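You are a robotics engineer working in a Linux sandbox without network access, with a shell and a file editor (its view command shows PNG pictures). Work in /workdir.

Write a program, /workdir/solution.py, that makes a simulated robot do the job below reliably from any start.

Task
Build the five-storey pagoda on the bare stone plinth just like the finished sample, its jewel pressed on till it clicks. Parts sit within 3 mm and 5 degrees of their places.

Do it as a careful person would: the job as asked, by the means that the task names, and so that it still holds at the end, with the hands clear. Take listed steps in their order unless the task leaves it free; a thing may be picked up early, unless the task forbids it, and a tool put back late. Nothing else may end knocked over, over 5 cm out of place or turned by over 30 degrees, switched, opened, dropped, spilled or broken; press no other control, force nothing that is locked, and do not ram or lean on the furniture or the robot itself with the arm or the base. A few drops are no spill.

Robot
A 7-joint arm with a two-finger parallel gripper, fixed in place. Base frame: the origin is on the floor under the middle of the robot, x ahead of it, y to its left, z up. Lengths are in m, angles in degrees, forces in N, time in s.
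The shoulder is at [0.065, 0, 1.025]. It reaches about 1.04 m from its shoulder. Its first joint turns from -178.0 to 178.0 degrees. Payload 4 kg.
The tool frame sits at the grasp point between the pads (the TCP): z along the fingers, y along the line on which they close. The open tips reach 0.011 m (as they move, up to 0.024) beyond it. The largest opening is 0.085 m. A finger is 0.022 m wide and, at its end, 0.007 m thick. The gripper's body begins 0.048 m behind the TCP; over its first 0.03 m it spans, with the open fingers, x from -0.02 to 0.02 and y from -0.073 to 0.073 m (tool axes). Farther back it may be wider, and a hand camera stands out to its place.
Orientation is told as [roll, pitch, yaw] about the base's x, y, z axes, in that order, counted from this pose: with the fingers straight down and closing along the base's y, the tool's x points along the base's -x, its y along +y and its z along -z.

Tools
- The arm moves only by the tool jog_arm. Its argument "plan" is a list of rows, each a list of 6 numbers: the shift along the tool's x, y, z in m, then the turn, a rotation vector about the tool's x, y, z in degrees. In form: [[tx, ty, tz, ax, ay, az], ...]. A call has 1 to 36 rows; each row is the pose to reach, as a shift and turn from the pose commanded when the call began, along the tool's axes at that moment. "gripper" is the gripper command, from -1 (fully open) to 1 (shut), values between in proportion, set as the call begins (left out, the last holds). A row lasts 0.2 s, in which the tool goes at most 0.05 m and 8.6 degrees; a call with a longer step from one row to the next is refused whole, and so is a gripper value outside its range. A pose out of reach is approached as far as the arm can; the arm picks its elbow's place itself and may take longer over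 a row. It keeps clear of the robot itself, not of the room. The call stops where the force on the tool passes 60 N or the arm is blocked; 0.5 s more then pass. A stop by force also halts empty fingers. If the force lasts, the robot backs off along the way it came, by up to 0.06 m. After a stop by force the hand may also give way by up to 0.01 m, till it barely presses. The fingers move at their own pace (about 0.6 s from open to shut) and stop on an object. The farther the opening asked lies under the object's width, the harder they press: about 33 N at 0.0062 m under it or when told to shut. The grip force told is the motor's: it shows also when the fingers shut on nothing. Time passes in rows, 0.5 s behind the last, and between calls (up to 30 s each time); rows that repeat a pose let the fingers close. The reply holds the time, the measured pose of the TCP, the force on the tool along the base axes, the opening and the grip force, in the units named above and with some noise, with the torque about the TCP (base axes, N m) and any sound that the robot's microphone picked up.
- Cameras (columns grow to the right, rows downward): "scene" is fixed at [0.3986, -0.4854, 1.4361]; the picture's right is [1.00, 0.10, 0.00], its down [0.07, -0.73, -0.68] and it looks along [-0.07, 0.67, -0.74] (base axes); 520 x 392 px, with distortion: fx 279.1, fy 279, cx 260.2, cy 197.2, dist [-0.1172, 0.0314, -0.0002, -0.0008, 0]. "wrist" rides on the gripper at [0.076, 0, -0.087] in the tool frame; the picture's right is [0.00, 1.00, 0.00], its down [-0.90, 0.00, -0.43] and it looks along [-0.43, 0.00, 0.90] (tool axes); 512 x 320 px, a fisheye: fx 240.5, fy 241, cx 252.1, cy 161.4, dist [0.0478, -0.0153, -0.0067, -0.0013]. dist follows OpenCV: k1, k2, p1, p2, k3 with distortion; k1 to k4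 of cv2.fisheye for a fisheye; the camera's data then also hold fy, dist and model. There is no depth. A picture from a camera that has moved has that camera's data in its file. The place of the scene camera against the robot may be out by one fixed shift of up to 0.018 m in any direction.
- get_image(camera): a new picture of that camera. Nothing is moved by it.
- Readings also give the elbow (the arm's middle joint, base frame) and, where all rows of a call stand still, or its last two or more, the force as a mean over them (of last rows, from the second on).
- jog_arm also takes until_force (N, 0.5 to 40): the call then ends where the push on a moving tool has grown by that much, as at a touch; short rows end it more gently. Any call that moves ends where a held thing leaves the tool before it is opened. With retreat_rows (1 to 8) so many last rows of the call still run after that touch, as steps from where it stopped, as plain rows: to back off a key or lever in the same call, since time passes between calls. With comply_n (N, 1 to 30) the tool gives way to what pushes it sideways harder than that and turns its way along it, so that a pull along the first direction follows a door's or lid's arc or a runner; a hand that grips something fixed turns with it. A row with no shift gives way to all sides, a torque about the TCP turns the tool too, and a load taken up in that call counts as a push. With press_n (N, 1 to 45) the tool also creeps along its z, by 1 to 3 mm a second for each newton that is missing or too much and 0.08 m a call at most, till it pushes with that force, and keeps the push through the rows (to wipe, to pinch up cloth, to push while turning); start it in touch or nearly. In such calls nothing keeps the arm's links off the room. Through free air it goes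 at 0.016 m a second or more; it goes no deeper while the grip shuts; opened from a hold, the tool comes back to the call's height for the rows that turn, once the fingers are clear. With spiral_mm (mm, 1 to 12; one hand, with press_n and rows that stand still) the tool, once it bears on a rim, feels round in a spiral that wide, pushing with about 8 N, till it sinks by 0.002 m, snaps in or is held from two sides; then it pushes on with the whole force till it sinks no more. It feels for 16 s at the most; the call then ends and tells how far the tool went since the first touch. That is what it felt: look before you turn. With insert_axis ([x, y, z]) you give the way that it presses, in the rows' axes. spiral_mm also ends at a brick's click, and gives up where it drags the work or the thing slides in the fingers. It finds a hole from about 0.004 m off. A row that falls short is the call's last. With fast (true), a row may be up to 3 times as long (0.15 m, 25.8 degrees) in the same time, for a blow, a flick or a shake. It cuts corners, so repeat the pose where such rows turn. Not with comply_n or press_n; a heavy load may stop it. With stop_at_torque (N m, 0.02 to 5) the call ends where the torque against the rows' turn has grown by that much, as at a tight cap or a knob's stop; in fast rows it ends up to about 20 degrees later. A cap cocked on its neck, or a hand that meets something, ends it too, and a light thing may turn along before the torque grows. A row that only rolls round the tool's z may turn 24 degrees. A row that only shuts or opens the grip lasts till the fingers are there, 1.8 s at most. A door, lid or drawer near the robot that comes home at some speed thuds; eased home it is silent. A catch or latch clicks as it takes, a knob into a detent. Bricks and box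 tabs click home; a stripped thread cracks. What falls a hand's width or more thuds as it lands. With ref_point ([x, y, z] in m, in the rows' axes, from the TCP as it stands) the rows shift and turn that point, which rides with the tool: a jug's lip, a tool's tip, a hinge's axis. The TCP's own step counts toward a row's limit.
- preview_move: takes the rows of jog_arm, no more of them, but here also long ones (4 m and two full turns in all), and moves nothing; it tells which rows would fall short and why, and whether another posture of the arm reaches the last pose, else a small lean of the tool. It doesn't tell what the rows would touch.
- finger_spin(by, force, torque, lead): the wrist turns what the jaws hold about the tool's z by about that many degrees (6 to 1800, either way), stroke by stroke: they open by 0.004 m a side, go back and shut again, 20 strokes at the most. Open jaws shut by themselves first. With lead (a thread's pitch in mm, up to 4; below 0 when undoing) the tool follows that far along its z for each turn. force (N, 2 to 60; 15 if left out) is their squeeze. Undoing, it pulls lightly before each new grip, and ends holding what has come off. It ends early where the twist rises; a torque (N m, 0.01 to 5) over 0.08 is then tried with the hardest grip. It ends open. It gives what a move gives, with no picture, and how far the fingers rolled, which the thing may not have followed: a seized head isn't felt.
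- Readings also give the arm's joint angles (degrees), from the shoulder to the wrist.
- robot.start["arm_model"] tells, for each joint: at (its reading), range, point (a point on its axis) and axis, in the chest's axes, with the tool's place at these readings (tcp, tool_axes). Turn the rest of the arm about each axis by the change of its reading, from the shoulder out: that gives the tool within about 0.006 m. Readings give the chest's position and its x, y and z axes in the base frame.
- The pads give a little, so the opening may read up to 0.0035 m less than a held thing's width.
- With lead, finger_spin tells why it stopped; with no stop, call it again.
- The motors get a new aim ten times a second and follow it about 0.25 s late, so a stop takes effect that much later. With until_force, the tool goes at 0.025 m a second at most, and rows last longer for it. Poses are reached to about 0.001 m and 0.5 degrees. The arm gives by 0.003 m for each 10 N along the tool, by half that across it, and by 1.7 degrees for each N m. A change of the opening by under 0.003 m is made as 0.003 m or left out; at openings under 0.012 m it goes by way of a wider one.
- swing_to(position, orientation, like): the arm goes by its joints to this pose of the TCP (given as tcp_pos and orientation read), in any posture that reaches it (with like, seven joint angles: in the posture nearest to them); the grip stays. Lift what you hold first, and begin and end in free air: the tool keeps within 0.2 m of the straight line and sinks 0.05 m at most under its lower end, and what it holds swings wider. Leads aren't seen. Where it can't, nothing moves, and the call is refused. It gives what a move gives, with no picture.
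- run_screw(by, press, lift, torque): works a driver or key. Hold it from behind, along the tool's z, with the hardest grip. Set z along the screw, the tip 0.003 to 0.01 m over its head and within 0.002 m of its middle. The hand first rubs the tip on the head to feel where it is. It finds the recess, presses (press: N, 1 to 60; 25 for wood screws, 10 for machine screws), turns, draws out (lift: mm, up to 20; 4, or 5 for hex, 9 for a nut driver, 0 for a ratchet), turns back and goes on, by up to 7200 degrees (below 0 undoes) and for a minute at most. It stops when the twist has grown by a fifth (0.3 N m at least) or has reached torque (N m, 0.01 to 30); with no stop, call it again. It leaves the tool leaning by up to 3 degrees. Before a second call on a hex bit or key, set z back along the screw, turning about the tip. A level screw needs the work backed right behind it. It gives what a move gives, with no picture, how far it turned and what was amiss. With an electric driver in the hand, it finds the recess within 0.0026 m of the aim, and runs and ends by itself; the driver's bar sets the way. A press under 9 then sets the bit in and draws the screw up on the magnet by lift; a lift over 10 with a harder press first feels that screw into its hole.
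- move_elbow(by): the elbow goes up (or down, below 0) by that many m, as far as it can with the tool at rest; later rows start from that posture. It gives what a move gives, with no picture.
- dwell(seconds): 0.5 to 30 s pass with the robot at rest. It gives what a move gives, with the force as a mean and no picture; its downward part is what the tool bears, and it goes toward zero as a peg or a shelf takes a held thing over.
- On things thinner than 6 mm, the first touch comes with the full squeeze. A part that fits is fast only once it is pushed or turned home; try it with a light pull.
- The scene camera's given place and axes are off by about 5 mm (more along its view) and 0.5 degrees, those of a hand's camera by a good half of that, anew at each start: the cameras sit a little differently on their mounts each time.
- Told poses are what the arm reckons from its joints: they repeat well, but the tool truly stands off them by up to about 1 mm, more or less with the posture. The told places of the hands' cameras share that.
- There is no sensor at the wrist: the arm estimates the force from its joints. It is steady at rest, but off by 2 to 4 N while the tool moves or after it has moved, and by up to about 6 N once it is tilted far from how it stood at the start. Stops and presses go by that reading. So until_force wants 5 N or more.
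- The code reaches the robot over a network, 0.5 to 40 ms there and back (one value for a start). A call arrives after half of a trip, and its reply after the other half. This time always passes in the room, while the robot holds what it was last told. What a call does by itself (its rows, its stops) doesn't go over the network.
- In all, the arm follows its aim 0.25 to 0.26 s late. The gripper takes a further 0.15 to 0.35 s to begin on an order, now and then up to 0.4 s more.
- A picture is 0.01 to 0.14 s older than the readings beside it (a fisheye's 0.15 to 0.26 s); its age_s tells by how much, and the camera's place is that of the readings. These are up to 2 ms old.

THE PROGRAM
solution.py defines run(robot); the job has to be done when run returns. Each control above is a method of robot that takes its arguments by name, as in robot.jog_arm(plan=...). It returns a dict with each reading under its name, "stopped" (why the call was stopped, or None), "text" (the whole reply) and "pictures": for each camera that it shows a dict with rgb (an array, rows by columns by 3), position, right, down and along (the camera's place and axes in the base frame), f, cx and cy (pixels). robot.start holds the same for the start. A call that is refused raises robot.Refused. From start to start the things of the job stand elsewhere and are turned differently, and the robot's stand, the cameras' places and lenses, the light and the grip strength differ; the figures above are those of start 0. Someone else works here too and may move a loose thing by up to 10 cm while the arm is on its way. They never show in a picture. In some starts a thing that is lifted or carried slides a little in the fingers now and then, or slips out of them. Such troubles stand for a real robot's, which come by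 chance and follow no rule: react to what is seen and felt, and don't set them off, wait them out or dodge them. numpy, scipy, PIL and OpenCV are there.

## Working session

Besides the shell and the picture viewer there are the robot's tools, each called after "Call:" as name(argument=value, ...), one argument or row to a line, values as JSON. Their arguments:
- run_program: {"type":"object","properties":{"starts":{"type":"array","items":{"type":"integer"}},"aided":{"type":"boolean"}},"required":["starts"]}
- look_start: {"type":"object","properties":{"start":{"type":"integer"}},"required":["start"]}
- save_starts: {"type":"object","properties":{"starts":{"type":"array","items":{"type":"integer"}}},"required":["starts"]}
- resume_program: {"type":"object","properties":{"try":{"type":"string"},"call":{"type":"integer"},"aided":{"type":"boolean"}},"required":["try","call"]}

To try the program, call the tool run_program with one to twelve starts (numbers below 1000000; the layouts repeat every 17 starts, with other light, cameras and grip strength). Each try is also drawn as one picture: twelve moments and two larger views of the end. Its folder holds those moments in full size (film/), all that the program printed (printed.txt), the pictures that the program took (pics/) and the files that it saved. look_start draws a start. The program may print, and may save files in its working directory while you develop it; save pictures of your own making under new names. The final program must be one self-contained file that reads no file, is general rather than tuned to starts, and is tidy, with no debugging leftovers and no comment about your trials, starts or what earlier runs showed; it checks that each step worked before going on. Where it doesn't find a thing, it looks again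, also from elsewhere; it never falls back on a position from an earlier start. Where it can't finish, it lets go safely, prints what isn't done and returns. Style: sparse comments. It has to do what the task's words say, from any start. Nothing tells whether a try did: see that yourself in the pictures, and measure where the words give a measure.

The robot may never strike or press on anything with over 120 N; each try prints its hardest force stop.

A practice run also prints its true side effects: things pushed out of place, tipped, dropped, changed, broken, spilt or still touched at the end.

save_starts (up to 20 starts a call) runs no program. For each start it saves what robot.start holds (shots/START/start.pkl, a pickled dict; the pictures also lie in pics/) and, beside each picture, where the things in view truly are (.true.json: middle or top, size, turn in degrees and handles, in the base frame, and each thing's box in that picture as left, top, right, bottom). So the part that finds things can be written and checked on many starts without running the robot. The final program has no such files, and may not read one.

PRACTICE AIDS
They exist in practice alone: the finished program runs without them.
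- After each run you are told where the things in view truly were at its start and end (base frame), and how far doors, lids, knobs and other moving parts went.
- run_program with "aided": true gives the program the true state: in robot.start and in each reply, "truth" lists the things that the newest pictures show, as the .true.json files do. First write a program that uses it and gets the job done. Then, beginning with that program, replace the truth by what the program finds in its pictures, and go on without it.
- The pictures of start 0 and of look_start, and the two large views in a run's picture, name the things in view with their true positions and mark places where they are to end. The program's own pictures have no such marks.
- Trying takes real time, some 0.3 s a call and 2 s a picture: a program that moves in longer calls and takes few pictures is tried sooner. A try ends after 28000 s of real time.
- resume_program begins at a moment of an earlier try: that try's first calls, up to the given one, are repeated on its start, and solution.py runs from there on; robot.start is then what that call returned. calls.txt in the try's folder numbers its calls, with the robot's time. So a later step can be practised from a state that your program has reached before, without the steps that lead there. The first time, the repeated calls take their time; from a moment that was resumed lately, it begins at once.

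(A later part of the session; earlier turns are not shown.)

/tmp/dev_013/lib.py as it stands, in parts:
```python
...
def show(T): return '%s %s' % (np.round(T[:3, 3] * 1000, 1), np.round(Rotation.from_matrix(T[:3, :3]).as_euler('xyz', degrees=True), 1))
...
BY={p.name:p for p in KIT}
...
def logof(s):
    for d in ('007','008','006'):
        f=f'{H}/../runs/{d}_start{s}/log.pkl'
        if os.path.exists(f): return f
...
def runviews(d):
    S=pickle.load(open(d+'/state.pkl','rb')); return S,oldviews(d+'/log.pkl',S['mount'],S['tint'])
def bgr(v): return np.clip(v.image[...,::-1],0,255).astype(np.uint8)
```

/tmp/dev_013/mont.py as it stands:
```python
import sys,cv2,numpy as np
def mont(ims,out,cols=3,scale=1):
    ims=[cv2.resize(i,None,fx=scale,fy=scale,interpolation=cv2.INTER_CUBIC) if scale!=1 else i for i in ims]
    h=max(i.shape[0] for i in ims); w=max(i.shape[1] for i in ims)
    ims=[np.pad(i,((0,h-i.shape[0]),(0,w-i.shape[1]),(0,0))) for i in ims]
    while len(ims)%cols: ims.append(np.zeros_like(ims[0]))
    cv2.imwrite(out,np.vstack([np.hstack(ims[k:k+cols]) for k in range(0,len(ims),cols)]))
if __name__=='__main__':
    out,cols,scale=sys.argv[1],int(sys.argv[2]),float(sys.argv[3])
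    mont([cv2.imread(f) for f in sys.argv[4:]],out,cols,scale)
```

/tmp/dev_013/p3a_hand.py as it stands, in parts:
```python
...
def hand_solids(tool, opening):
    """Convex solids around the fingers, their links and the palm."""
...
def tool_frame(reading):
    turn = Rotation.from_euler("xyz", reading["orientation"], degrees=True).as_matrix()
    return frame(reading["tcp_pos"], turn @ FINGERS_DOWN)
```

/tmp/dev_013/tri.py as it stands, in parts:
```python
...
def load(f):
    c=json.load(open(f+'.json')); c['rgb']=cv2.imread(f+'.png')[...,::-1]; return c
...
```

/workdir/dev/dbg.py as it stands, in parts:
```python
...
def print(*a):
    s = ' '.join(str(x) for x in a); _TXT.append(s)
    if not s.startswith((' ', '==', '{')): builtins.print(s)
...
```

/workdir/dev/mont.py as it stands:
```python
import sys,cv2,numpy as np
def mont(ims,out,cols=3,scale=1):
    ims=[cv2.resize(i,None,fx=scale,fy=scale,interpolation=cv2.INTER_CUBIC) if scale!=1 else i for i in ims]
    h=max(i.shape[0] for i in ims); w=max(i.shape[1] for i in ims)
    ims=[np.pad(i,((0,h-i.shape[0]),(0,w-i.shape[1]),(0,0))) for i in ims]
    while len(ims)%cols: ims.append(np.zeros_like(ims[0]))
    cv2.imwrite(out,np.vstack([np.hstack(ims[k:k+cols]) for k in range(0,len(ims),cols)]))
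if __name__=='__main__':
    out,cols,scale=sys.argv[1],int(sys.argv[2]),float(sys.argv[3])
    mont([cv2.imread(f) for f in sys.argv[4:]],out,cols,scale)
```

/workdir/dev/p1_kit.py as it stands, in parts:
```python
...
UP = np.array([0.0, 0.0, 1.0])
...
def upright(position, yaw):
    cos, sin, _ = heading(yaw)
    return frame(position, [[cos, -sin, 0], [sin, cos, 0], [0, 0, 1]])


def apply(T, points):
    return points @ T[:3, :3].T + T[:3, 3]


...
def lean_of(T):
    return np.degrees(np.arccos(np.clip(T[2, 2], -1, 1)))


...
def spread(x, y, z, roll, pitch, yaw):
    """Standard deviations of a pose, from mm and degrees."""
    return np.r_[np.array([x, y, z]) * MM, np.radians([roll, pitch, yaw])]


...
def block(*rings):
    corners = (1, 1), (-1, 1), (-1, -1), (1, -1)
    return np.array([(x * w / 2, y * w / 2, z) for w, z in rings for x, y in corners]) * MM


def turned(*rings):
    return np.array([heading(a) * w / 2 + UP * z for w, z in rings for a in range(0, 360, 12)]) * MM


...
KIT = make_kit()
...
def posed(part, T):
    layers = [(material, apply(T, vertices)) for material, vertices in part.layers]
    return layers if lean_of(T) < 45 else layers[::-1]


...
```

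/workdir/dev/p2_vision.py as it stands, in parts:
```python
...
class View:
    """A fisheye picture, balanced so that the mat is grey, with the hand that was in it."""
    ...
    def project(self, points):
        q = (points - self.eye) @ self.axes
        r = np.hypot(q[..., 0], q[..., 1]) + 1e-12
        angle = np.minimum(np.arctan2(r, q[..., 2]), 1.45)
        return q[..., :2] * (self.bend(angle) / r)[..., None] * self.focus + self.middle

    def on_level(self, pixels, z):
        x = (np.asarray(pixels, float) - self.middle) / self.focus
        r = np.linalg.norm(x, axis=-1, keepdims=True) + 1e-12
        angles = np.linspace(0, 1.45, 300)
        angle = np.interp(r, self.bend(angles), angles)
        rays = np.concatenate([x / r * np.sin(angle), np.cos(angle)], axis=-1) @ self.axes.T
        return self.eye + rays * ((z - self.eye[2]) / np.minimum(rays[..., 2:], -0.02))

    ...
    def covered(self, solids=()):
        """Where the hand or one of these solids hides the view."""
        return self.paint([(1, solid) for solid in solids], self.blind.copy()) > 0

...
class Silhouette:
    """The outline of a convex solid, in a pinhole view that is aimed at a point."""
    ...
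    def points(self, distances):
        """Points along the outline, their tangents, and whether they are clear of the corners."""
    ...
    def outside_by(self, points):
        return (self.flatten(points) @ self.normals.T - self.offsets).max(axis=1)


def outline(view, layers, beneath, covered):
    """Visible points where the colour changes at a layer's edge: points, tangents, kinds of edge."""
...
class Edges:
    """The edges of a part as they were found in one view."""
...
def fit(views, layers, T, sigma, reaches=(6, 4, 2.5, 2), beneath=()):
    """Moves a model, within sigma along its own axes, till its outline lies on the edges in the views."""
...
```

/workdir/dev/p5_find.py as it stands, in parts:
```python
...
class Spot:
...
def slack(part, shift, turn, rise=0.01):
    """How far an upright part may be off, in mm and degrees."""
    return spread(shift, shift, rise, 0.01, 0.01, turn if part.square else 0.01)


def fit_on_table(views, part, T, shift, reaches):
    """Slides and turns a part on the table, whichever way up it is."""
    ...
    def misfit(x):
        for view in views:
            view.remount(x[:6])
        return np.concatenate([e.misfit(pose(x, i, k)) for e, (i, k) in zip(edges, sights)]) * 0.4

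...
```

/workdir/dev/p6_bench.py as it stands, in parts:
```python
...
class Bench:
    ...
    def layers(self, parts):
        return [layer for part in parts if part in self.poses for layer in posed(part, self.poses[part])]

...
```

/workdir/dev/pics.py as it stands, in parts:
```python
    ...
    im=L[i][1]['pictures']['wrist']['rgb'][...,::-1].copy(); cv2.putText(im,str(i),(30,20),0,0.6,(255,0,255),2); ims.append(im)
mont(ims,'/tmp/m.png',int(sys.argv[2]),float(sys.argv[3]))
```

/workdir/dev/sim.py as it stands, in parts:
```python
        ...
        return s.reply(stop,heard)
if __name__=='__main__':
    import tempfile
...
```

```bash
cd /workdir && cat > /tmp/fl.py <<'E'
import sys; sys.path.insert(0,'dev')
from lib import *
def crop(d,i,P=None,half=45,sc=4):
    S,V=cache.setdefault(d,runviews(d)) if d not in cache else cache[d]
    v=V[i][1]; L=logs.setdefault(d,pickle.load(open(d+'/log.pkl','rb')))
    if P is None: P=tool_frame(L[i][2])[:3,3]
    c=v.project(np.array(P)); u=np.clip(c.astype(int)-half,0,v.size-2*half)
    im=cv2.resize(bgr(v)[u[1]:u[1]+2*half,u[0]:u[0]+2*half],None,fx=sc,fy=sc,interpolation=cv2.INTER_CUBIC)
    cv2.putText(im,str(i),(5,20),0,0.6,(255,0,255),2); return im
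cache={};logs={}
if __name__=='__main__':
    d='runs/023_start8'; P=[0.4887,0.3014,1.034]
    ims=[crop(d,124),crop(d,125),crop(d,126),crop(d,127,P),crop(d,128,P)]
    d='runs/023_start4'
    ims+=[crop(d,i) for i in (105,106,107,108,109)]
    mont(ims,'/tmp/m.png',5,1)
E
python /tmp/fl.py; sed -n '/== flame/,$p' runs/023_start4/trace.txt | cut -c1-200 | head -60
```

```text
== flame ornament 637.4
  plan [  0.86   0.    91.06 360.19   0.04]
   go [ 0.16  0.46  0.83  0.    0.   91.06] 3 [73.3, 36.4, -6.3, 98.9, 5.7, 45.1, 8.9] 
   pic 104 call 371
  fit [161.  459.3 728.8] [ 0.   0.  47.8] 0.79 0.94 34
   go [ 0.16  0.46  0.82 -0.    0.   92.83] 1 [72.8, 37.8, -6.9, 99.3, 5.9, 43.3, 10.1] 
   down [-0.16  0.37 -0.55] [ 0.2  -0.2  -0.23] F [-1.9, -1.9, 1.6] open 0.0409 0.1  
   pic 105 call 376
  fit [161.2 458.7 728.8] [ 0.   0.  48.7] 0.75 0.95 55
   shut  F [-2.4, -1.7, 1.2] open 0.0208 42.1  
   pic 106 call 378
  sight [ 0.1 -0.  -0.2] [0.1 0.1 0. ] 0.62 57
   go [ 0.16  0.46  0.78  0.2  -0.2  92.6 ] 1 [73.6, 41.5, -6.2, 100.5, 7.0, 38.4, 8.9] 
  station (150, np.float64(0.11), 0) 3.1
   carry 2 z 0.364 clutter 0.5/20
   go [ 0.39  0.42  1.09 -0.   -0.    0.19] 1 [60.7, 31.9, 17.6, 55.2, -9.1, 94.2, -46.0] 
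   pic 107 call 381
  hold slide 2.9 lean 0.0 0.37/0.62 5 0.0205
  top [489.6 362.1 975.6] [-0.1  0.6 30.1] 0.69 32 was [489.2 362.  975.6] [ 0.1  0.7 30.1]
  top [489.5 362.  975.5] [-0.1  0.5 30.1] 0.64 123 was [489.6 362.1 975.6] [-0.1  0.6 30.1]
   go [ 0.49  0.36  1.09 -0.   -0.    0.19] 1 [47.9, 36.9, 19.7, 46.9, -11.7, 97.7, -33.2] 
   go [ 0.49  0.36  1.08 -0.   -0.    0.19] 1 [48.2, 36.6, 19.6, 49.1, -11.5, 95.6, -33.0] 
   entry [0.51 0.14 2.59] [-0.1   0.2   0.21] F [-2.6, -0.3, 4.3] open 0.0205 41.8  
   in [ 0.21 -0.06 32.7 ] [-0.2  -0.1  -0.29] F [-2.2, -1.8, 0.7] open 0.0205 41.9 stopped in row 3: the force on the tool chang 
   in [ 0.71  0.34 32.6 ] [-0.3   0.1  -0.29] F [-2.8, -0.4, 1.4] open 0.0205 41.7 stopped in row 6: the force on the tool chang 
   in [ 0.81  0.14 32.6 ] [-0.2   0.1  -0.29] F [-2.3, -1.1, 0.3] open 0.0205 41.7 stopped in row 7: the force on the tool chang 
  station (150, np.float64(0.11), 0) 2.3
   carry 2 z 0.364 clutter 3.1/7
   go [ 0.39  0.42  1.09 -0.   -0.    0.19] 1 [60.9, 31.6, 17.4, 55.7, -8.8, 93.9, -46.2] 
   pic 108 call 392
  hold slide 1.5 lean 0.0 0.35/0.62 5 0.0205
  top [489.6 361.8 975.5] [-0.2  0.4 30.1] 0.75 32 was [489.5 362.  975.5] [-0.1  0.5 30.1]
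  top [489.8 361.9 975.4] [-0.3  0.2 30.1] 0.66 154 was [489.6 361.8 975.5] [-0.2  0.4 30.1]
   go [ 0.49  0.36  1.09 -0.   -0.    0.19] 1 [47.1, 36.8, 17.4, 47.0, -10.2, 97.4, -34.1] 
   go [ 0.49  0.36  1.08 -0.   -0.    0.19] 1 [47.0, 36.7, 17.2, 48.7, -10.4, 95.9, -33.8] 
   entry [-0.11  0.17  1.77] [ 0.   -0.3   0.11] F [-3.0, -2.0, 1.6] open 0.0205 42.5  
   in [ 0.29 -0.33 31.69] [-0.4   0.1   0.11] F [-2.4, 0.8, 0.8] open 0.0205 41.8 stopped in row 3: the force on the tool chang 
   in [ 0.69  0.07 31.49] [-0.4   0.1   0.11] F [-1.4, -1.4, 1.0] open 0.0205 41.4 stopped in row 6: the force on the tool chang 
   in [ 0.49 -0.43 31.19] [-0.4   0.1   0.11] F [-1.5, -0.6, 1.1] open 0.0208 41.6 stopped in row 6: the force on the tool chang 
  station (150, np.float64(0.11), 0) 2.3
   carry 2 z 0.364 clutter 3.1/7
   go [ 0.39  0.42  1.09 -0.   -0.    0.19] 1 [59.6, 31.5, 15.1, 55.5, -7.9, 93.9, -46.8] 
   pic 109 call 403
  hold slide 1.5 lean 0.1 0.29/0.62 5 0.0208
  top [489.7 362.  975.4] [-0.4  0.2 30.1] 0.80 32 was [489.8 361.9 975.4] [-0.3  0.2 30.1]
  top [490.  361.9 975.3] [-0.5 -0.  30.1] 0.69 188 was [489.7 362.  975.4] [-0.4  0.2 30.1]
   go [ 0.49  0.36  1.09 -0.   -0.    0.19] 1 [46.1, 36.3, 15.3, 47.5, -9.3, 96.7, -34.6] 
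   go [ 0.49  0.36  1.08 -0.   -0.    0.19] 1 [46.3, 36.5, 15.3, 48.9, -9.1, 95.6, -34.7] 
   entry [-0.29 -0.26  1.37] [ 0.1  -0.1   0.01] F [-1.4, -1.1, 1.7] open 0.0208 41.8  
   in [-0.29 -0.46 31.39] [-0.1   0.    0.01] F [-2.0, -1.4, 0.9] open 0.0208 41.9 stopped in row 4: the force on the tool chang 
   in [-0.39 -0.66 31.39] [0.   0.3  0.01] F [-2.3, -1.6, 0.8] open 0.0208 41.7 stopped in row 6: the force on the tool chang 
   in [-0.09 -0.26 30.89] [-0.2   0.3   0.01] F [-1.6, -1.8, 0.3] open 0.0208 42.2 stopped in row 7: the force on the tool chang 
Trying again: the flame ornament did not go on.
   carry 2 z 0.070 clutter 5.4/24
   go [ 0.16  0.46  0.8   0.2  -0.2  92.6 ] 1 [71.6, 40.3, -9.1, 99.4, 9.0, 40.9, 6.9] 
   set down [-0.2  0.   6.6] [-0.2  0.2 -0.2] F [-2.4, -0.1, -0.3] open 0.0208 41.5 stopped in row 3: the force on the tool chang 
   go [ 0.15  0.42  0.89  0.   10.   77.99] 1 [70.7, 21.1, -8.4, 113.5, 5.0, 35.8, -3.9] 
   pic 110 call 420
   go [ 0.15  0.45  0.85  0.    0.   17.83] 1 [83.8, 33.7, 7.4, 100.3, -5.9, 46.3, -55.6] 
   pic 111 call 422
```

View /tmp/m.png

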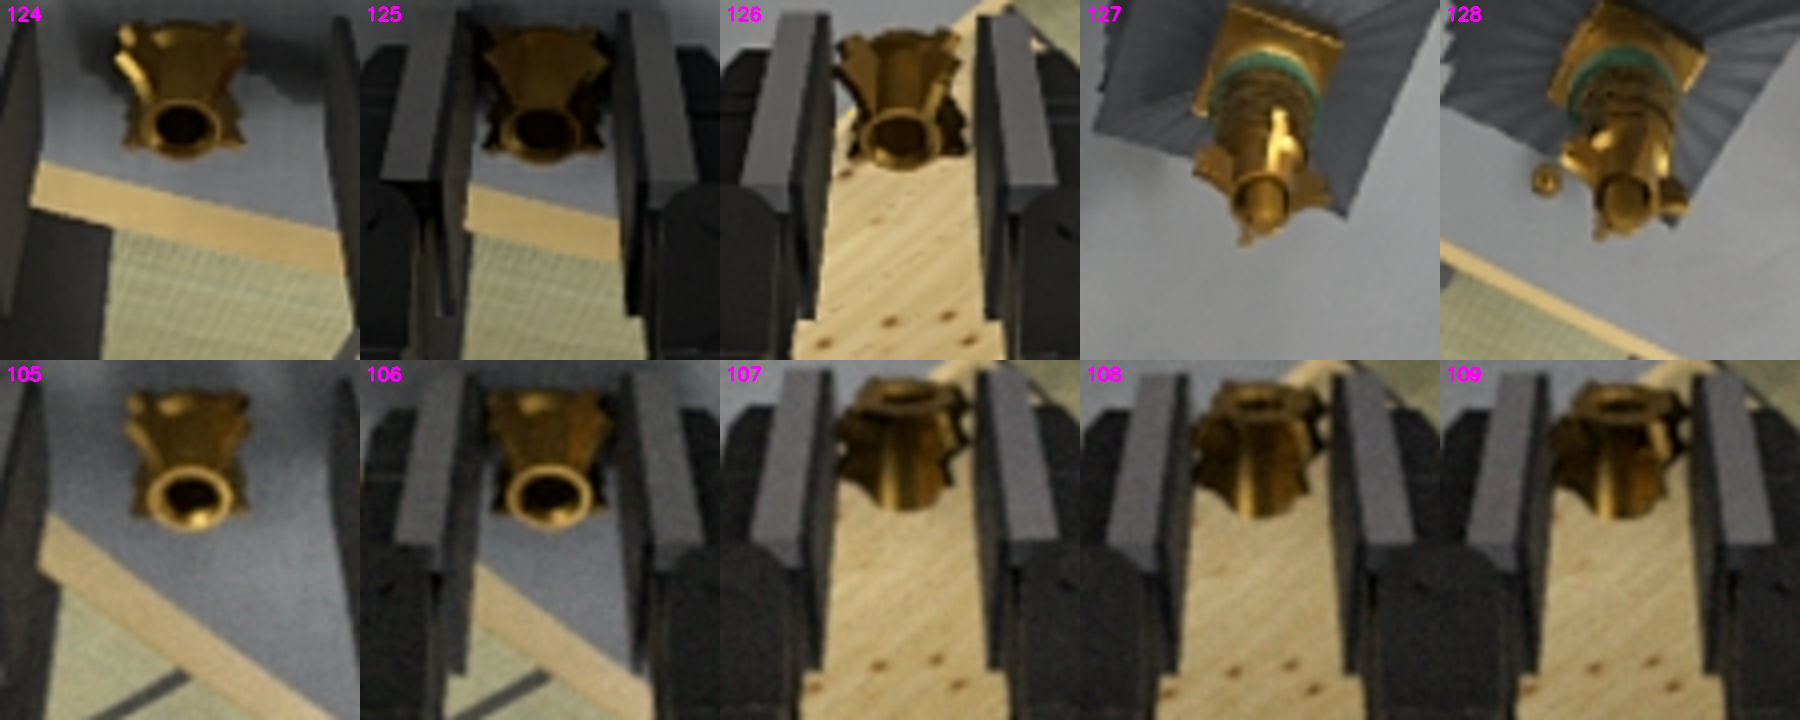

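```bash
cd /workdir && cat > /tmp/fl2.py <<'E'
import sys; sys.path.insert(0,'dev')
from lib import *
F=BY['flame ornament']
for d in sorted(glob.glob('runs/02[23]_start*')):
    L=pickle.load(open(d+'/log.pkl','rb')); S=pickle.load(open(d+'/state.pkl','rb'))
    print(d)
    for i,(t,r,l) in enumerate(L):
        if r['load'] and r['load'][0]=='flame ornament':
            v=View(r['pictures']['wrist'],S['tint'],S['mount'],hand_solids(tool_frame(l),l['opening']))
            T=tool_frame(l)@r['load'][1]
            fs=[fit([v],F.layers,T@upright([0,0,0],a),spread(1,1,1,1,1,8),(4,2.5,2,2)) for a in (-15,0,15)]
            f=max(fs,key=lambda f:f.quality)
            print('  ',i,t[:30],show(np.linalg.inv(T)@f.pose),'%.2f'%f.quality,l['opening'],l['gripper_force'])
E
python /tmp/fl2.py; grep -h -A9 "== lotus\|== nine\|== flame" runs/02[23]_start*/trace.txt | grep "==\|shut" | paste - - | awk '{print $2,$(NF-1),$NF}' | sort
```

```text
runs/022_start1
   99 look/pick/next_step/build/run [-0.6 -0.1  0.2] [-0.  -0.1 -1.1] 0.81 0.0209 34.8
   100 look/check_hold/sight_tower/pl [0.  0.5 0.1] [-0.1 -0.  -0.6] 0.77 0.0209 34.7
runs/022_start2
runs/022_start3
   104 look/pick/next_step/build/run [-0.5 -0.3 -0. ] [0.  0.  1.1] 0.69 0.0208 25.8
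   105 look/check_hold/sight_tower/pl [-0.7 -0.9  0.2] [-0.  -0.1  2.2] 0.56 0.0208 25.5
runs/023_start2
   104 look/pick/next_step/build/run [ 0.5 -0.4 -0.1] [ 0.1  0.  -0.1] 0.76 0.0209 35.9
   105 look/check_hold/sight_tower/pl [ 0.9  0.4 -0.6] [-0.   0.2 -3.6] 0.58 0.0209 36.0
runs/023_start4
   106 look/pick/next_step/build/run [ 0.2 -0.1 -0.2] [0.1 0.1 1.4] 0.64 0.0208 42.1
   107 look/check_hold/sight_tower/pl [ 0.4  0.8 -0.9] [ -0.2   0.1 -13.1] 0.38 0.0205 41.9
   108 look/check_hold/sight_tower/pl [ 0.3  0.6 -0.8] [ -0.1   0.1 -13.5] 0.50 0.0205 41.5
   109 look/check_hold/sight_tower/pl [-0.1  1.  -0.7] [-0.2  0.1 17.6] 0.53 0.0208 41.4
   128 look/pick/next_step/build/run [ 0.  -0.3 -0. ] [0.  0.1 0.2] 0.66 0.0208 41.7
   129 look/check_hold/sight_tower/pl [-0.7  0.1  0.2] [ -0.   -0.  -11.9] 0.66 0.0205 42.0
runs/023_start5
   153 look/pick/next_step/build/run [-0.4  0.  -0.1] [-0.1  0.1  1.4] 0.69 0.0207 38.0
   154 look/check_hold/sight_tower/pl [-0.  -0.3  0.2] [0.  0.  2.7] 0.48 0.0207 37.7
runs/023_start6
   110 look/pick/next_step/build/run [-0.1  0.3 -0.1] [-0.  -0.   0.1] 0.73 0.0208 39.9
   111 look/check_hold/sight_tower/pl [ 0.2 -0.4 -0.3] [-0.1  0.2  0.6] 0.67 0.0208 40.1
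runs/023_start7
   136 look/pick/next_step/build/run [-0.7  0.2  0.1] [ 0.2  0.1 -0.4] 0.81 0.0208 36.0
   137 look/check_hold/sight_tower/pl [-0.5  0.6  0.3] [-0.1  0.1  0.7] 0.73 0.0208 35.4
runs/023_start8
   125 look/pick/next_step/build/run [-0.3 -0.1 -0.1] [-0.1  0.1 -0.4] 0.73 0.0208 25.7
   126 look/check_hold/sight_tower/pl [-0.2 -0.9  0.6] [ 0.1 -0.   6.6] 0.70 0.0208 25.8
F 0.0208 25.7
F collar 558.4
F collar 619.7
F collar 652.7
F ornament 1015.8
F ornament 649.0
F ornament 708.3
F ornament 744.2
F sleeve 605.3
F sleeve 664.5
F sleeve 702.3
flame 0.0205 41.3
flame 0.0208 25.8
flame 0.0208 41.7
flame 0.0208 42.0
flame 0.0208 42.1
flame 0.0209 34.8
flame 0.0209 35.9
lotus 0.0215 41.7
lotus 0.0216 34.4
lotus 0.0216 35.7
lotus 0.022 25.6
lotus 0.0221 37.2
nine-ring 0.0187 34.8
nine-ring 0.0187 35.9
nine-ring 0.0188 26.0
nine-ring 0.0188 41.9
nine-ring 0.0189 38.4
nine-ring 0.0191 38.0
nine-ring 0.0191 38.1
nine-ring sleeve 785.2
nine-ring sleeve 972.8
```

```bash
cd /workdir && grep -H "hold slide" runs/02[23]_start*/trace.txt | awk '{split($6,a,"/"); r=a[1]/a[2]; if (r<0.72 || $4>1.4 || $4<-1.4) print $0}' | sed 's/runs\///; s/\/trace.txt//' | head -60; grep -c "hold slide" runs/02[23]_start*/trace.txt; grep -H "Trying\|Stopped" runs/02[23]_start*/trace.txt | cut -c6-
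```

```text
runs/022_start1/trace.txt:16
runs/022_start2/trace.txt:0
runs/022_start3/trace.txt:16
runs/023_start2/trace.txt:16
runs/023_start4/trace.txt:19
runs/023_start5/trace.txt:17
runs/023_start6/trace.txt:16
runs/023_start7/trace.txt:16
runs/023_start8/trace.txt:17
022_start1/trace.txt:Trying again: the arm did not arrive.
022_start2/trace.txt:Stopped: row 1 steps farther than a row can; nothing moved.
022_start3/trace.txt:Trying again: the spire foot is not where it was.
023_start4/trace.txt:Trying again: the medium storey is not where it was.
023_start4/trace.txt:Trying again: the spire foot slipped out.
023_start4/trace.txt:Trying again: the flame ornament did not go on.
023_start4/trace.txt:Trying again: the flame ornament had fallen over.
023_start4/trace.txt:Trying again: the flame ornament had fallen over.
023_start5/trace.txt:Trying again: the top of the tower was not seen in its place.
023_start5/trace.txt:Trying again: the plinth is not in its place.
023_start5/trace.txt:Trying again: the small storey slipped out.
023_start5/trace.txt:Trying again: the small storey had fallen over.
023_start5/trace.txt:Trying again: the small storey had fallen over.
023_start5/trace.txt:Trying again: the nine-ring sleeve slipped out.
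023_start5/trace.txt:Trying again: the nine-ring sleeve is not where it was.
023_start5/trace.txt:Trying again: the nine-ring sleeve is not where it was.
023_start5/trace.txt:Trying again: the nine-ring sleeve had fallen over.
023_start5/trace.txt:Trying again: the nine-ring sleeve had fallen over.
023_start5/trace.txt:Trying again: the nine-ring sleeve had fallen over.
023_start6/trace.txt:Trying again: the mast is not where it was.
023_start6/trace.txt:Trying again: the mast is not where it was.
023_start7/trace.txt:Trying again: the large storey is not where it was.
023_start7/trace.txt:Trying again: the smallest roof slipped out.
023_start8/trace.txt:Trying again: the large storey turned in the fingers.
023_start8/trace.txt:Trying again: the smallest storey slipped out.awk: cmd. line:1: (FILENAME=- FNR=1) fatal: division by zero attempted
```

```bash
cd /workdir && for d in runs/02[23]_start*; do echo $d; grep "^==\|hold slide" $d/trace.txt | awk '/^==/{n=$2" "$3} /hold/{printf "%s: %s %s %s | ", n,$3,$5,$6} END{print ""}' | sed 's/ [0-9]*\.[0-9]:/:/g'; done
```

```text
runs/022_start1
largest storey: 0.1 0.0 0.86/0.85 | largest roof: 0.1 0.0 0.99/0.99 | large storey: 0.1 0.0 0.80/0.89 | large roof: 0.5 0.0 0.97/0.94 | medium storey: 0.3 0.5 0.81/0.86 | medium roof: 0.2 0.1 0.92/0.96 | small storey: 0.3 0.3 0.81/0.81 | small roof: -0.7 0.1 0.97/0.97 | smallest storey: -0.3 0.1 0.81/0.91 | smallest roof: -0.6 0.2 0.91/0.93 | spire foot: 0.4 0.2 0.88/0.93 | mast: -0.3 0.2 0.91/0.92 | lotus collar: -1.7 0.3 0.74/0.93 | nine-ring sleeve: -0.2 0.6 0.79/0.75 | flame ornament: 0.2 0.1 0.67/0.79 | jewel: 0.1 0.2 0.79/0.94 | 
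runs/022_start2

runs/022_start3
largest storey: 0.5 0.0 0.81/0.80 | largest roof: -0.8 0.0 0.92/0.94 | large storey: -1.0 0.9 0.68/0.90 | large roof: 0.4 0.0 0.96/0.94 | medium storey: -0.4 0.6 0.79/0.86 | medium roof: -0.5 0.3 0.93/0.96 | small storey: -0.2 0.1 0.71/0.77 | small roof: 0.1 0.2 0.96/0.94 | smallest storey: -0.1 0.4 0.76/0.80 | smallest roof: -0.2 0.0 0.96/0.95 | spire foot: 0.3 0.0 0.99/0.93 | mast: -0.2 0.1 0.83/0.93 | lotus collar: -0.1 0.2 0.89/0.84 | nine-ring sleeve: 0.6 0.1 0.90/0.77 | flame ornament: 0.1 0.0 0.53/0.68 | jewel: 0.3 0.0 0.75/0.87 | 
runs/023_start2
largest storey: 0.3 0.9 0.61/0.86 | largest roof: 0.8 0.2 0.89/0.93 | large storey: -0.8 0.3 0.76/0.90 | large roof: -0.2 0.3 0.88/0.94 | medium storey: -0.4 0.2 0.70/0.86 | medium roof: 1.5 0.3 0.89/0.94 | small storey: 0.4 0.2 0.79/0.78 | small roof: 1.5 0.2 0.80/0.84 | smallest storey: -0.2 0.3 0.79/0.86 | smallest roof: -1.0 0.1 0.85/0.92 | spire foot: -0.2 0.2 0.80/0.95 | mast: 0.1 0.1 0.66/0.93 | lotus collar: -0.8 0.1 0.94/0.90 | nine-ring sleeve: -0.5 0.5 0.68/0.86 | flame ornament: 1.6 0.1 0.48/0.76 | jewel: 0.6 0.0 0.78/0.60 | 
runs/023_start4
largest storey: -0.1 0.4 0.74/0.77 | largest roof: 0.0 0.3 0.88/0.86 | large storey: -0.8 0.2 0.83/0.81 | large roof: 0.6 0.1 0.89/0.71 | medium storey: -0.1 0.4 0.72/0.80 | medium roof: -0.9 0.2 0.89/0.73 | small storey: 0.0 0.3 0.74/0.77 | small roof: 0.3 0.1 0.86/0.68 | smallest storey: 1.1 0.4 0.75/0.88 | smallest roof: -0.1 0.0 0.87/0.86 | spire foot: 1.1 0.2 0.70/0.57 | mast: 26.1 0.6 0.59/0.86 | lotus collar: 0.2 0.1 0.88/0.76 | nine-ring sleeve: 0.1 0.4 0.76/0.68 | flame ornament: 2.9 0.0 0.37/0.62 | flame ornament: 1.5 0.0 0.35/0.62 | flame ornament: 1.5 0.1 0.29/0.62 | flame ornament: -0.6 0.0 0.41/0.65 | jewel: -0.4 0.1 0.65/0.68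 | 
runs/023_start5
largest storey: 0.0 0.5 0.70/0.80 | largest storey: -0.4 0.6 0.76/0.87 | largest roof: -0.6 0.1 0.94/0.97 | large storey: 0.5 0.2 0.69/0.78 | large roof: -0.2 0.2 0.96/0.95 | medium storey: 0.2 0.7 0.79/0.86 | medium roof: -0.9 0.1 0.96/0.93 | small storey: -0.3 0.3 0.78/0.83 | small roof: -0.9 0.2 0.87/0.88 | smallest storey: 0.1 1.0 0.77/0.77 | smallest roof: 0.2 0.0 0.79/0.94 | spire foot: -0.1 0.1 0.88/0.79 | mast: 0.6 0.0 0.89/0.91 | lotus collar: 0.1 0.2 0.89/0.90 | nine-ring sleeve: -0.5 0.3 0.85/0.81 | flame ornament: -0.2 0.1 0.52/0.69 | jewel: 2.2 0.0 0.61/0.86 | 
runs/023_start6
largest storey: -0.3 0.1 0.78/0.78 | largest roof: 0.4 0.3 0.96/0.95 | large storey: -0.5 0.6 0.74/0.82 | large roof: -0.9 0.9 0.83/0.79 | medium storey: -0.2 0.4 0.71/0.72 | medium roof: -0.6 0.1 0.87/0.90 | small storey: -0.2 0.6 0.71/0.66 | small roof: -1.0 0.2 0.82/0.85 | smallest storey: -0.6 0.4 0.76/0.73 | smallest roof: -0.2 0.0 0.91/0.96 | spire foot: 0.7 0.5 0.51/0.88 | mast: 0.5 0.2 0.79/0.84 | lotus collar: 0.4 0.2 0.51/0.68 | nine-ring sleeve: -0.3 0.7 0.63/0.79 | flame ornament: -0.1 0.1 0.59/0.73 | jewel: -0.3 0.0 0.76/0.71 | 
runs/023_start7
largest storey: -0.1 0.1 0.82/0.79 | largest roof: 0.3 0.8 0.91/0.98 | large storey: -0.1 0.5 0.78/0.88 | large roof: 0.2 0.0 0.98/0.98 | medium storey: -0.2 0.1 0.84/0.85 | medium roof: 0.3 0.1 0.96/0.98 | small storey: 0.3 0.1 0.83/0.70 | small roof: -0.7 0.0 0.98/0.97 | smallest storey: 0.1 0.9 0.82/0.85 | smallest roof: -0.1 0.0 0.98/0.98 | spire foot: 0.6 0.1 0.69/0.69 | mast: 0.0 0.0 0.42/0.41 | lotus collar: 0.3 0.2 0.81/0.82 | nine-ring sleeve: -0.4 0.5 0.76/0.84 | flame ornament: -0.4 0.1 0.68/0.81 | jewel: 0.5 0.0 0.84/0.96 | 
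runs/023_start8
largest storey: -0.5 0.3 0.70/0.87 | largest roof: -0.1 0.2 0.94/0.92 | large storey: 12.6 4.2 0.76/0.78 | large storey: -0.2 0.1 0.84/0.86 | large roof: -0.0 0.0 0.92/0.96 | medium storey: 0.2 2.3 0.86/0.92 | medium roof: -0.3 0.0 0.95/0.94 | small storey: -0.5 2.0 0.71/0.83 | small roof: -0.5 0.2 0.94/0.92 | smallest storey: -0.2 0.0 0.81/0.84 | smallest roof: 0.6 0.0 0.88/0.85 | spire foot: 1.2 0.5 0.95/0.90 | mast: 0.3 0.1 0.92/0.94 | lotus collar: -0.2 0.3 0.86/0.85 | nine-ring sleeve: 1.2 0.1 0.94/0.85 | flame ornament: -1.5 0.0 0.57/0.70 | jewel: -0.2 0.1 0.77/0.83 | 
```

```bash
cd /workdir && sed -n '/== large storey/,/== large roof/p' runs/023_start8/trace.txt | cut -c1-190 | head -40; echo; sed -n '/== mast/,/== lotus/p' runs/023_start6/trace.txt | cut -c1-190 | grep -v "   go \|snap" | head -50
```

```text
== large storey 193.4
  plan [ 1.15  7.   27.57 44.95  0.07]
   go [ 0.65 -0.08  0.83  0.    7.   27.57] 1 [-13.0, 46.1, -5.6, 78.0, -0.4, 50.4, 37.6] 
   pic 41 call 108
  fit [646.7 -78.2 728.7] [ 0.   0.  27.3] 0.84 0.94 225
   go [ 0.65 -0.08  0.82 -0.    7.   27.31] 1 [-13.0, 46.9, -5.5, 79.3, -0.4, 48.3, 37.3] 
   down [-0.1   0.81  0.11] [ 0.2  -0.3  -0.11] F [0.7, -1.2, 1.1] open 0.0699 0.1  
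   pic 42 call 113
  fit [647.3 -78.4 728.7] [ 0.   0.  27.2] 0.87 0.93 400
   shut  F [-0.3, 0.2, 0.9] open 0.0499 26.1  
   pic 43 call 115
  sight [-0.8  0.6 -0.1] [ 0.  -0.7  0. ] 0.78 310
   go [ 0.65 -0.08  0.79  0.    6.9  27.1 ] 1 [-12.9, 50.1, -5.3, 80.4, -0.1, 44.1, 36.9] 
  station (210, np.float64(0.08), 0) 4.8
   carry 2 z 0.127 clutter 7.6/18
   go [ 0.46  0.2   0.86  0.    7.   44.95] 1 [17.9, 28.4, -8.9, 109.8, 3.1, 35.4, 17.3] 
   pic 44 call 118
  hold slide 12.6 lean 4.2 0.76/0.78 2 0.0499
Trying again: the large storey turned in the fingers.
   carry 2 z 0.072 clutter 7.6/17
   go [ 0.65 -0.08  0.8   0.    6.9  27.1 ] 1 [-12.4, 48.6, -4.3, 79.9, -1.3, 46.0, 37.6] 
   set down [ 0.7 -0.1 20.3] [0. 0. 0.] F [1.0, 0.7, 1.3] open 0.0499 25.1 stopped in row 3: the force on the tool chang 
   go [ 0.6  -0.07  0.89  0.   10.   -7.73] 1 [-3.7, 33.6, 6.7, 90.8, -5.7, 45.9, 4.7] 
   pic 45 call 126
   go [  0.64  -0.06   0.85   0.     0.   -67.6 ] 1 [4.9, 48.2, 22.0, 72.9, -18.2, 62.1, -48.8] 
   pic 46 call 128
   go [ 0.63 -0.09  0.85  0.    0.   32.4 ] 1 [-10.4, 46.9, -3.5, 72.9, 3.2, 60.2, 38.9] 
   pic 47 call 130
   match large storey 0.93 q 0.89 lean 0 [644.7 -79.7 728.7] [ 0.  0. 27.]
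   match large storey 0.38 q 0.11 lean 90 [643.1 -84.4 728.6] [   0.     0.  -122.2]
   match large storey 0.71 q 0.55 lean 180 [644.5 -76.3 728.7] [ 0.   0.  26.8]
  sorted 1 1 1 ['large storey']
  snap 130
== large storey 235.2
  plan [ 1.15  7.   27.01 44.95  0.07]
   go [ 0.64 -0.08  0.83  0.    7.   27.01] 1 [-13.1, 45.9, -5.1, 78.8, -1.0, 50.2, 37.3] 
   pic 48 call 132
  fit [644.6 -79.8 728.7] [ 0.   0.  27.1] 0.86 0.95 228
   go [ 0.64 -0.08  0.82 -0.    7.   27.06] 1 [-12.7, 46.6, -4.8, 80.0, -0.6, 47.7, 37.1] 
   down [-0.34 -0.66  0.11] [-0.1   0.1   0.04] F [1.5, -0.9, 0.8] open 0.0699 0.1  

== mast 463.9
  plan [  0.76   0.     0.   396.95   0.03]
   pic 80 call 274
  fit [465.1 254.8 729.4] [0. 0. 0.] 0.53 0.87 86
   down [ 0.21 -0.67 -0.11] [-0.2 -0.2 -0.1] F [-0.1, 1.4, -0.5] open 0.0255 0.1  
   pic 81 call 279
  fit [466.  254.5 729.4] [0. 0. 0.] 0.39 0.90 180
Trying again: the mast is not where it was.
   pic 82 call 283
   pic 83 call 285
   pic 84 call 287
   match mast 0.71 q 0.50 lean 0 [466.3 254.4 729.4] [ 0.  0. -0.]
   match mast 0.36 q 0.18 lean 98 [450.5 234.4 727.8] [   0.     0.  -129.7]
  sorted 1 1 1 ['mast']
== mast 490.4
  plan [  0.76   0.    -0.   396.95   0.03]
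   pic 85 call 289
  fit [465.3 254.5 729.4] [ 0.  0. -0.] 0.52 0.85 87
   down [ 0.26 -0.61  0.79] [-0.1  0.2 -0.4] F [0.7, -0.2, 1.0] open 0.026 0.0  
   pic 86 call 294
  fit [465.7 254.9 729.4] [0. 0. 0.] 0.40 0.90 178
Trying again: the mast is not where it was.
   pic 87 call 298
   pic 88 call 300
   pic 89 call 302
   match mast 0.71 q 0.51 lean 0 [466.  254.3 729.4] [ 0.  0. -0.]
   match mast 0.22 q 0.07 lean 98 [452.3 238.5 727.9] [   0.     0.  -133.5]
  sorted 1 1 1 ['mast']
== mast 518.3
  plan [  0.76   0.    -0.   396.95   0.03]
   pic 90 call 304
  fit [465.2 254.4 729.4] [ 0.  0. -0.] 0.54 0.85 87
   down [ 0.32 -0.5   0.59] [-0.1 -0.3  0. ] F [0.7, 1.1, 0.0] open 0.0255 0.1  
   pic 91 call 309
  fit [466.  254.4 729.4] [ 0.  0. -0.] 0.40 0.91 179
   shut  F [1.1, 0.8, 1.8] open 0.006 37.9  
   pic 92 call 311
  sight [ 0.3 -0.7 -0.3] [ 0.   0.1 -0. ] 0.84 40
  station (210, np.float64(0.095), 0) 1.9
   carry 2 z 0.320 clutter 0.7/13
   pic 93 call 314
  hold slide 0.5 lean 0.2 0.79/0.84 1 0.006
  top [533.8 376.1 962.3] [ -0.    0.  141.4] 0.73 59 was [533.6 377.  962.7] [ -0.   0. 142.]
  top [533.7 376.8 961. ] [ -0.    0.  141.6] 0.82 104 was [533.8 376.1 962.3] [ -0.    0.  141.4]
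   entry [-0.59  0.22  0.44] [-0.2  -0.3   0.25] F [0.6, 1.6, 1.7] open 0.006 38.5  
   in [0.41 0.32 0.64] [ 0.2   0.4  -0.25] F [-0.4, 2.9, 4.9] open 0.006 38.3  
   pic 94 call 322
   pic 95 call 324
  top [535.3 376.5 976.9] [ 0.   0.  36.7] 0.54 22 was [533.7 376.8 977. ] [ 0.   0.  36.7]
== lotus collar 558.4
```

```bash
cd /workdir && cat > /tmp/fl3.py <<'E'
import sys; sys.path.insert(0,'dev')
from lib import *
def ov(d,i,name,half=60,sc=4):
    L=pickle.load(open(d+'/log.pkl','rb')); S=pickle.load(open(d+'/state.pkl','rb'))
    t,r,l=L[i]
    v=View(r['pictures']['wrist'],S['tint'],S['mount'],hand_solids(tool_frame(l),l['opening']))
    p=BY[name]
    T=tool_frame(l)@(r['load'][2] if r['load'][2] is not None else r['load'][1]) if r['load'] and r['load'][0]==name else r['poses'][name]
    c=v.project(apply(T,UP*p.height/2)); u=np.clip(c.astype(int)-half,0,v.size-2*half)
    im=cv2.resize(bgr(v)[u[1]:u[1]+2*half,u[0]:u[0]+2*half],None,fx=sc,fy=sc,interpolation=cv2.INTER_CUBIC)
    E=Edges(v,posed(p,np.eye(4)) if lean_of(T)<45 else p.layers[::-1],T,3,(),v.covered())
    P=outline(v,posed(p,T),(),v.covered())[0]
    for q in v.project(P): cv2.circle(im,tuple(int(x) for x in (q-u+0.5)*sc),1,(255,0,255),-1)
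    for q in E.pixels: cv2.circle(im,tuple(int(x) for x in (q-u+0.5)*sc),1,(0,255,0),-1)
    cv2.putText(im,d[-10:]+' '+str(i),(5,20),0,0.6,(255,255,0),2)
    return im
if __name__=='__main__':
    mont([ov('runs/023_start6',80,'mast',75,4),ov('runs/023_start6',81,'mast',100,3),ov('runs/023_start8',44,'large storey',100,3)],'/tmp/m.png',3,1)
E
python /tmp/fl3.py
```

```text
(no output)
```

View /tmp/m.png

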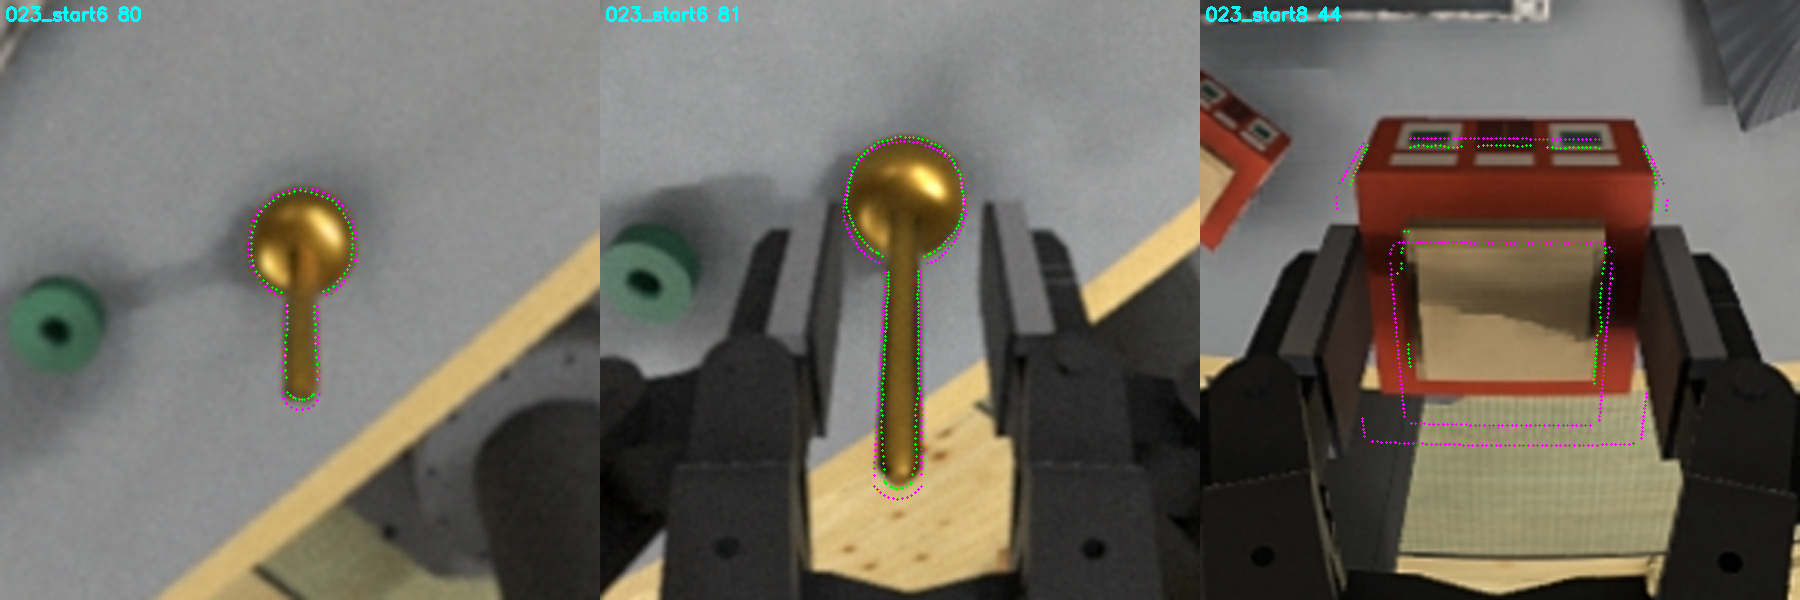

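```bash
cd /workdir && cat > /tmp/res1.py <<'E'
import sys; sys.path.insert(0,'dev')
from lib import *
from collections import defaultdict
data=defaultdict(list)
for d in sorted(glob.glob('runs/02[23]_start*')):
    L=pickle.load(open(d+'/log.pkl','rb')); S=pickle.load(open(d+'/state.pkl','rb'))
    for i,(t,r,l) in enumerate(L):
        if t.startswith('look/take/pick') and r['built']>=11:
            p=KIT[r['built']]
            v=View(r['pictures']['wrist'],S['tint'],S['mount'],hand_solids(tool_frame(l),l['opening']))
            data[p.name].append((d[-6:],i,v,r['poses'][p.name]))
pickle.dump({k:[(a,b,vars(v),T) for a,b,v,T in x] for k,x in data.items()},open('/tmp/golds.pkl','wb'))
for k,x in data.items():
    p=BY[k]; rows=[];qs=[]
    for a,b,v,T in x:
        f=fit_on_table([v],p,T,3,(4,3,2,2)); qs.append('%.2f'%f.quality)
        E=Edges(v,p.layers,f.pose,2.5,(),v.covered())
        m=E.misfit(f.pose); dist=np.linalg.norm(apply(f.pose,E.points)-v.eye,axis=1)
        rows.append(np.c_[E.points[:,2]*1000,np.hypot(*E.points[:,:2].T)*1000,m,m*dist/v.focus[0]*1000])
    R=np.concatenate(rows); print(k,' '.join(qs))
    for z in np.unique(np.round(R[:,0]/4)*4):
        s=np.abs(R[:,0]-z)<=2
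        if s.sum()>25: print('   z %2d r %.1f n %4d  px %.2f mm %.2f sd %.2f'%(z,np.median(R[s,1]),s.sum(),np.median(R[s,2]),np.median(R[s,3]),R[s,2].std()))
E
python /tmp/res1.py
```

```text
spire foot 0.88 0.73 0.86 0.00 0.89 0.68 0.82 0.77 0.83 0.67 0.77 0.68 0.81 0.71 0.94 0.91 0.80 0.74 0.76 0.72
   z  0 r 14.4 n  420  px 0.21 mm 0.14 sd 0.40
   z  4 r 18.4 n   54  px 0.46 mm 0.26 sd 0.31
   z  8 r 18.4 n   55  px 0.34 mm 0.21 sd 0.30
   z 12 r 18.4 n   54  px 0.31 mm 0.17 sd 0.34
   z 16 r 14.3 n 1362  px 0.32 mm 0.20 sd 0.48
mast 0.60 0.61 0.68 0.65 0.68 0.57 0.56 0.50 0.60 0.54 0.53 0.43 0.52 0.41 0.54 0.42 0.60 0.52 0.66 0.56
   z  0 r 12.0 n  637  px 0.32 mm 0.24 sd 0.33
   z  4 r 12.0 n   61  px 0.44 mm 0.33 sd 0.31
   z  8 r 12.0 n  433  px 0.76 mm 0.54 sd 0.37
   z 12 r 10.5 n  163  px 1.27 mm 0.77 sd 0.42
   z 28 r 3.0 n   47  px 0.55 mm 0.28 sd 0.40
   z 32 r 3.0 n   66  px 0.52 mm 0.26 sd 0.40
   z 36 r 3.0 n   77  px 0.59 mm 0.31 sd 0.38
   z 40 r 3.0 n   86  px 0.63 mm 0.37 sd 0.43
   z 44 r 3.0 n   94  px 0.61 mm 0.36 sd 0.47
   z 48 r 3.0 n   96  px 0.57 mm 0.33 sd 0.55
   z 52 r 3.0 n   97  px 0.59 mm 0.34 sd 0.51
   z 56 r 3.0 n   93  px 0.52 mm 0.27 sd 0.58
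   z 60 r 3.0 n   94  px 0.55 mm 0.31 sd 0.74
   z 64 r 3.0 n   95  px 0.65 mm 0.30 sd 0.69
   z 68 r 3.0 n   87  px 1.02 mm 0.49 sd 0.81
   z 72 r 3.0 n  233  px 2.14 mm 0.98 sd 0.62
lotus collar 0.97 0.86 0.96 0.79 0.96 0.85 0.95 0.81 0.95 0.80 0.96 0.79 0.99 0.79 0.97 0.85
   z  0 r 9.2 n   38  px -0.38 mm -0.21 sd 0.22
   z  4 r 11.0 n  455  px 0.06 mm 0.05 sd 0.62
   z  8 r 11.0 n  208  px -0.01 mm -0.01 sd 0.30
   z 12 r 11.0 n  450  px -0.00 mm -0.00 sd 0.29
nine-ring sleeve 0.78 0.49 0.72 0.69 0.76 0.62 0.55 0.44 0.74 0.75 0.57 0.56 0.54 0.73 0.74 0.59 0.65 0.62
   z  0 r 10.0 n  561  px 0.44 mm 0.31 sd 0.40
   z  4 r 9.6 n   62  px 0.18 mm 0.12 sd 0.39
   z  8 r 9.3 n   67  px 0.49 mm 0.30 sd 0.42
   z 12 r 9.1 n   65  px 0.58 mm 0.35 sd 0.50
   z 16 r 8.7 n   73  px 0.71 mm 0.42 sd 0.52
   z 20 r 8.4 n   68  px 0.76 mm 0.42 sd 0.48
   z 24 r 8.0 n  471  px 0.70 mm 0.40 sd 0.47
flame ornament 0.85 0.77 0.87 0.78 0.90 0.81 0.79 0.75 0.81 0.75 0.88 0.78 0.79 0.77 0.88 0.86 0.91 0.77
   z  0 r 7.9 n  311  px -0.01 mm -0.00 sd 0.49
   z  4 r 10.6 n  140  px 0.05 mm 0.03 sd 0.73
   z  8 r 10.9 n  149  px 0.03 mm 0.02 sd 0.59
   z 12 r 9.1 n  120  px -0.06 mm -0.03 sd 0.31
   z 16 r 4.7 n  107  px 0.03 mm 0.02 sd 0.30
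jewel 0.97 0.95 0.96 0.91 0.86 0.83 0.77 0.76 0.93 0.96 0.84 0.77 0.98 0.96 0.95 0.93
   z  0 r 6.2 n  149  px 0.13 mm 0.08 sd 0.32
   z  4 r 7.6 n  165  px 0.10 mm 0.07 sd 0.28
   z  8 r 7.9 n  269  px 0.20 mm 0.14 sd 0.28
   z 12 r 7.1 n  250  px 0.12 mm 0.07 sd 0.37
```

```bash
cd /workdir && cat > /tmp/res2.py <<'E'
import sys; sys.path.insert(0,'dev')
from lib import *
D=pickle.load(open('/tmp/golds.pkl','rb'))
def mk(d): v=View.__new__(View); vars(v).update(d); return v
def model(name,x):
    if name=='mast': return [("gold", turned((x[0], 0), (x[1], x[2]), (x[3], x[4]), (x[5], x[6]))), ("gold", turned((x[7], 13), (x[7], x[8]), (x[9], x[10])))]
    if name=='nine-ring sleeve': return [("gold", turned((x[0], 0), (x[1], x[2])))]
    if name=='spire foot': return [("gold", block((x[0], 0), (x[1], x[2]))), ("gold", turned((10, 16), (10, 22), (8, 23)))]
X0={'mast':[23.6,23.2,6.5,19.5,10.5,12,13.5,5.5,69,3.5,70.5],'nine-ring sleeve':[19.5,15.3,24.8],'spire foot':[25.7,25.7,16]}
from scipy.optimize import least_squares
for name,x in X0.items():
    x=np.array(x,float); S=[(mk(v),T) for a,b,v,T in D[name]]; p=BY[name]
    for it in range(3):
        lay=model(name,x); obs=[];qs=[]
        for v,T in S:
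            f=fit([v],lay,T,slack(p,3,6,0.3),(4,3,2,2)); qs.append(f.quality)
            if f.quality<0.3: continue
            E=Edges(v,lay,f.pose,2.5,(),v.covered()); obs.append((v,f.pose,v.on_level(E.pixels,0.0)))
        print(name,x,'q',np.round(qs,2))
        def res(y):
            lay=model(name,y); out=[]
            for v,T,P in obs:
                aim=apply(T,lay[-1][1].mean(0))
                out.append(np.min([Silhouette(v,apply(T,V),aim).outside_by(P) for m,V in lay],axis=0))
            return np.r_[np.concatenate(out),(y-X0[name])*3]
        x=least_squares(res,x,loss='soft_l1',f_scale=0.5,diff_step=0.003,max_nfev=8).x
E
python /tmp/res2.py
```

```text
mast [23.6 23.2  6.5 19.5 10.5 12.  13.5  5.5 69.   3.5 70.5] q [0.88 0.83 0.94 0.79 0.91 0.77 0.88 0.81 0.86 0.9  0.81 0.75 0.84 0.78 0.8  0.76 0.9  0.88 0.95 0.89]
mast [23.6  23.17  6.61 19.89 10.51 12.   13.5   5.23 68.47  3.05 71.11] q [0.92 0.85 0.91 0.8  0.9  0.77 0.91 0.91 0.89 0.91 0.85 0.86 0.89 0.89 0.83 0.86 0.94 0.92 0.95 0.92]
mast [23.51 23.17  6.63 20.09 10.52 12.   13.5   5.21 68.47  2.92 71.3 ] q [0.92 0.85 0.91 0.82 0.9  0.78 0.92 0.92 0.89 0.91 0.86 0.86 0.89 0.9  0.85 0.87 0.94 0.93 0.95 0.93]
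nine-ring sleeve [19.5 15.3 24.8] q [0.94 0.86 0.95 0.86 0.96 0.93 0.8  0.77 0.92 0.91 0.86 0.85 0.71 0.89 0.96 0.88 0.91 0.92]
nine-ring sleeve [19.37 15.16 24.79] q [0.95 0.9  0.96 0.84 0.96 0.92 0.86 0.82 0.93 0.88 0.9  0.87 0.75 0.87 0.98 0.87 0.93 0.92]
nine-ring sleeve [19.37 15.13 24.8 ] q [0.94 0.9  0.96 0.84 0.96 0.92 0.86 0.82 0.93 0.87 0.91 0.87 0.76 0.86 0.98 0.87 0.94 0.92]
spire foot [25.7 25.7 16. ] q [0.95 0.89 0.94 0.   0.93 0.83 0.94 0.93 0.91 0.85 0.69 0.74 0.89 0.75 0.98 0.96 0.85 0.84 0.8  0.93]
spire foot [25.38 25.81 15.41] q [0.97 0.98 0.98 0.   0.97 0.98 0.96 0.98 0.95 0.92 0.63 0.73 0.95 0.91 0.98 0.96 0.92 0.93 0.8  0.97]
spire foot [25.31 25.79 15.39] q [0.97 0.99 0.98 0.   0.97 0.98 0.97 0.98 0.95 0.93 0.61 0.72 0.96 0.92 0.98 0.96 0.93 0.93 0.79 0.97]
```

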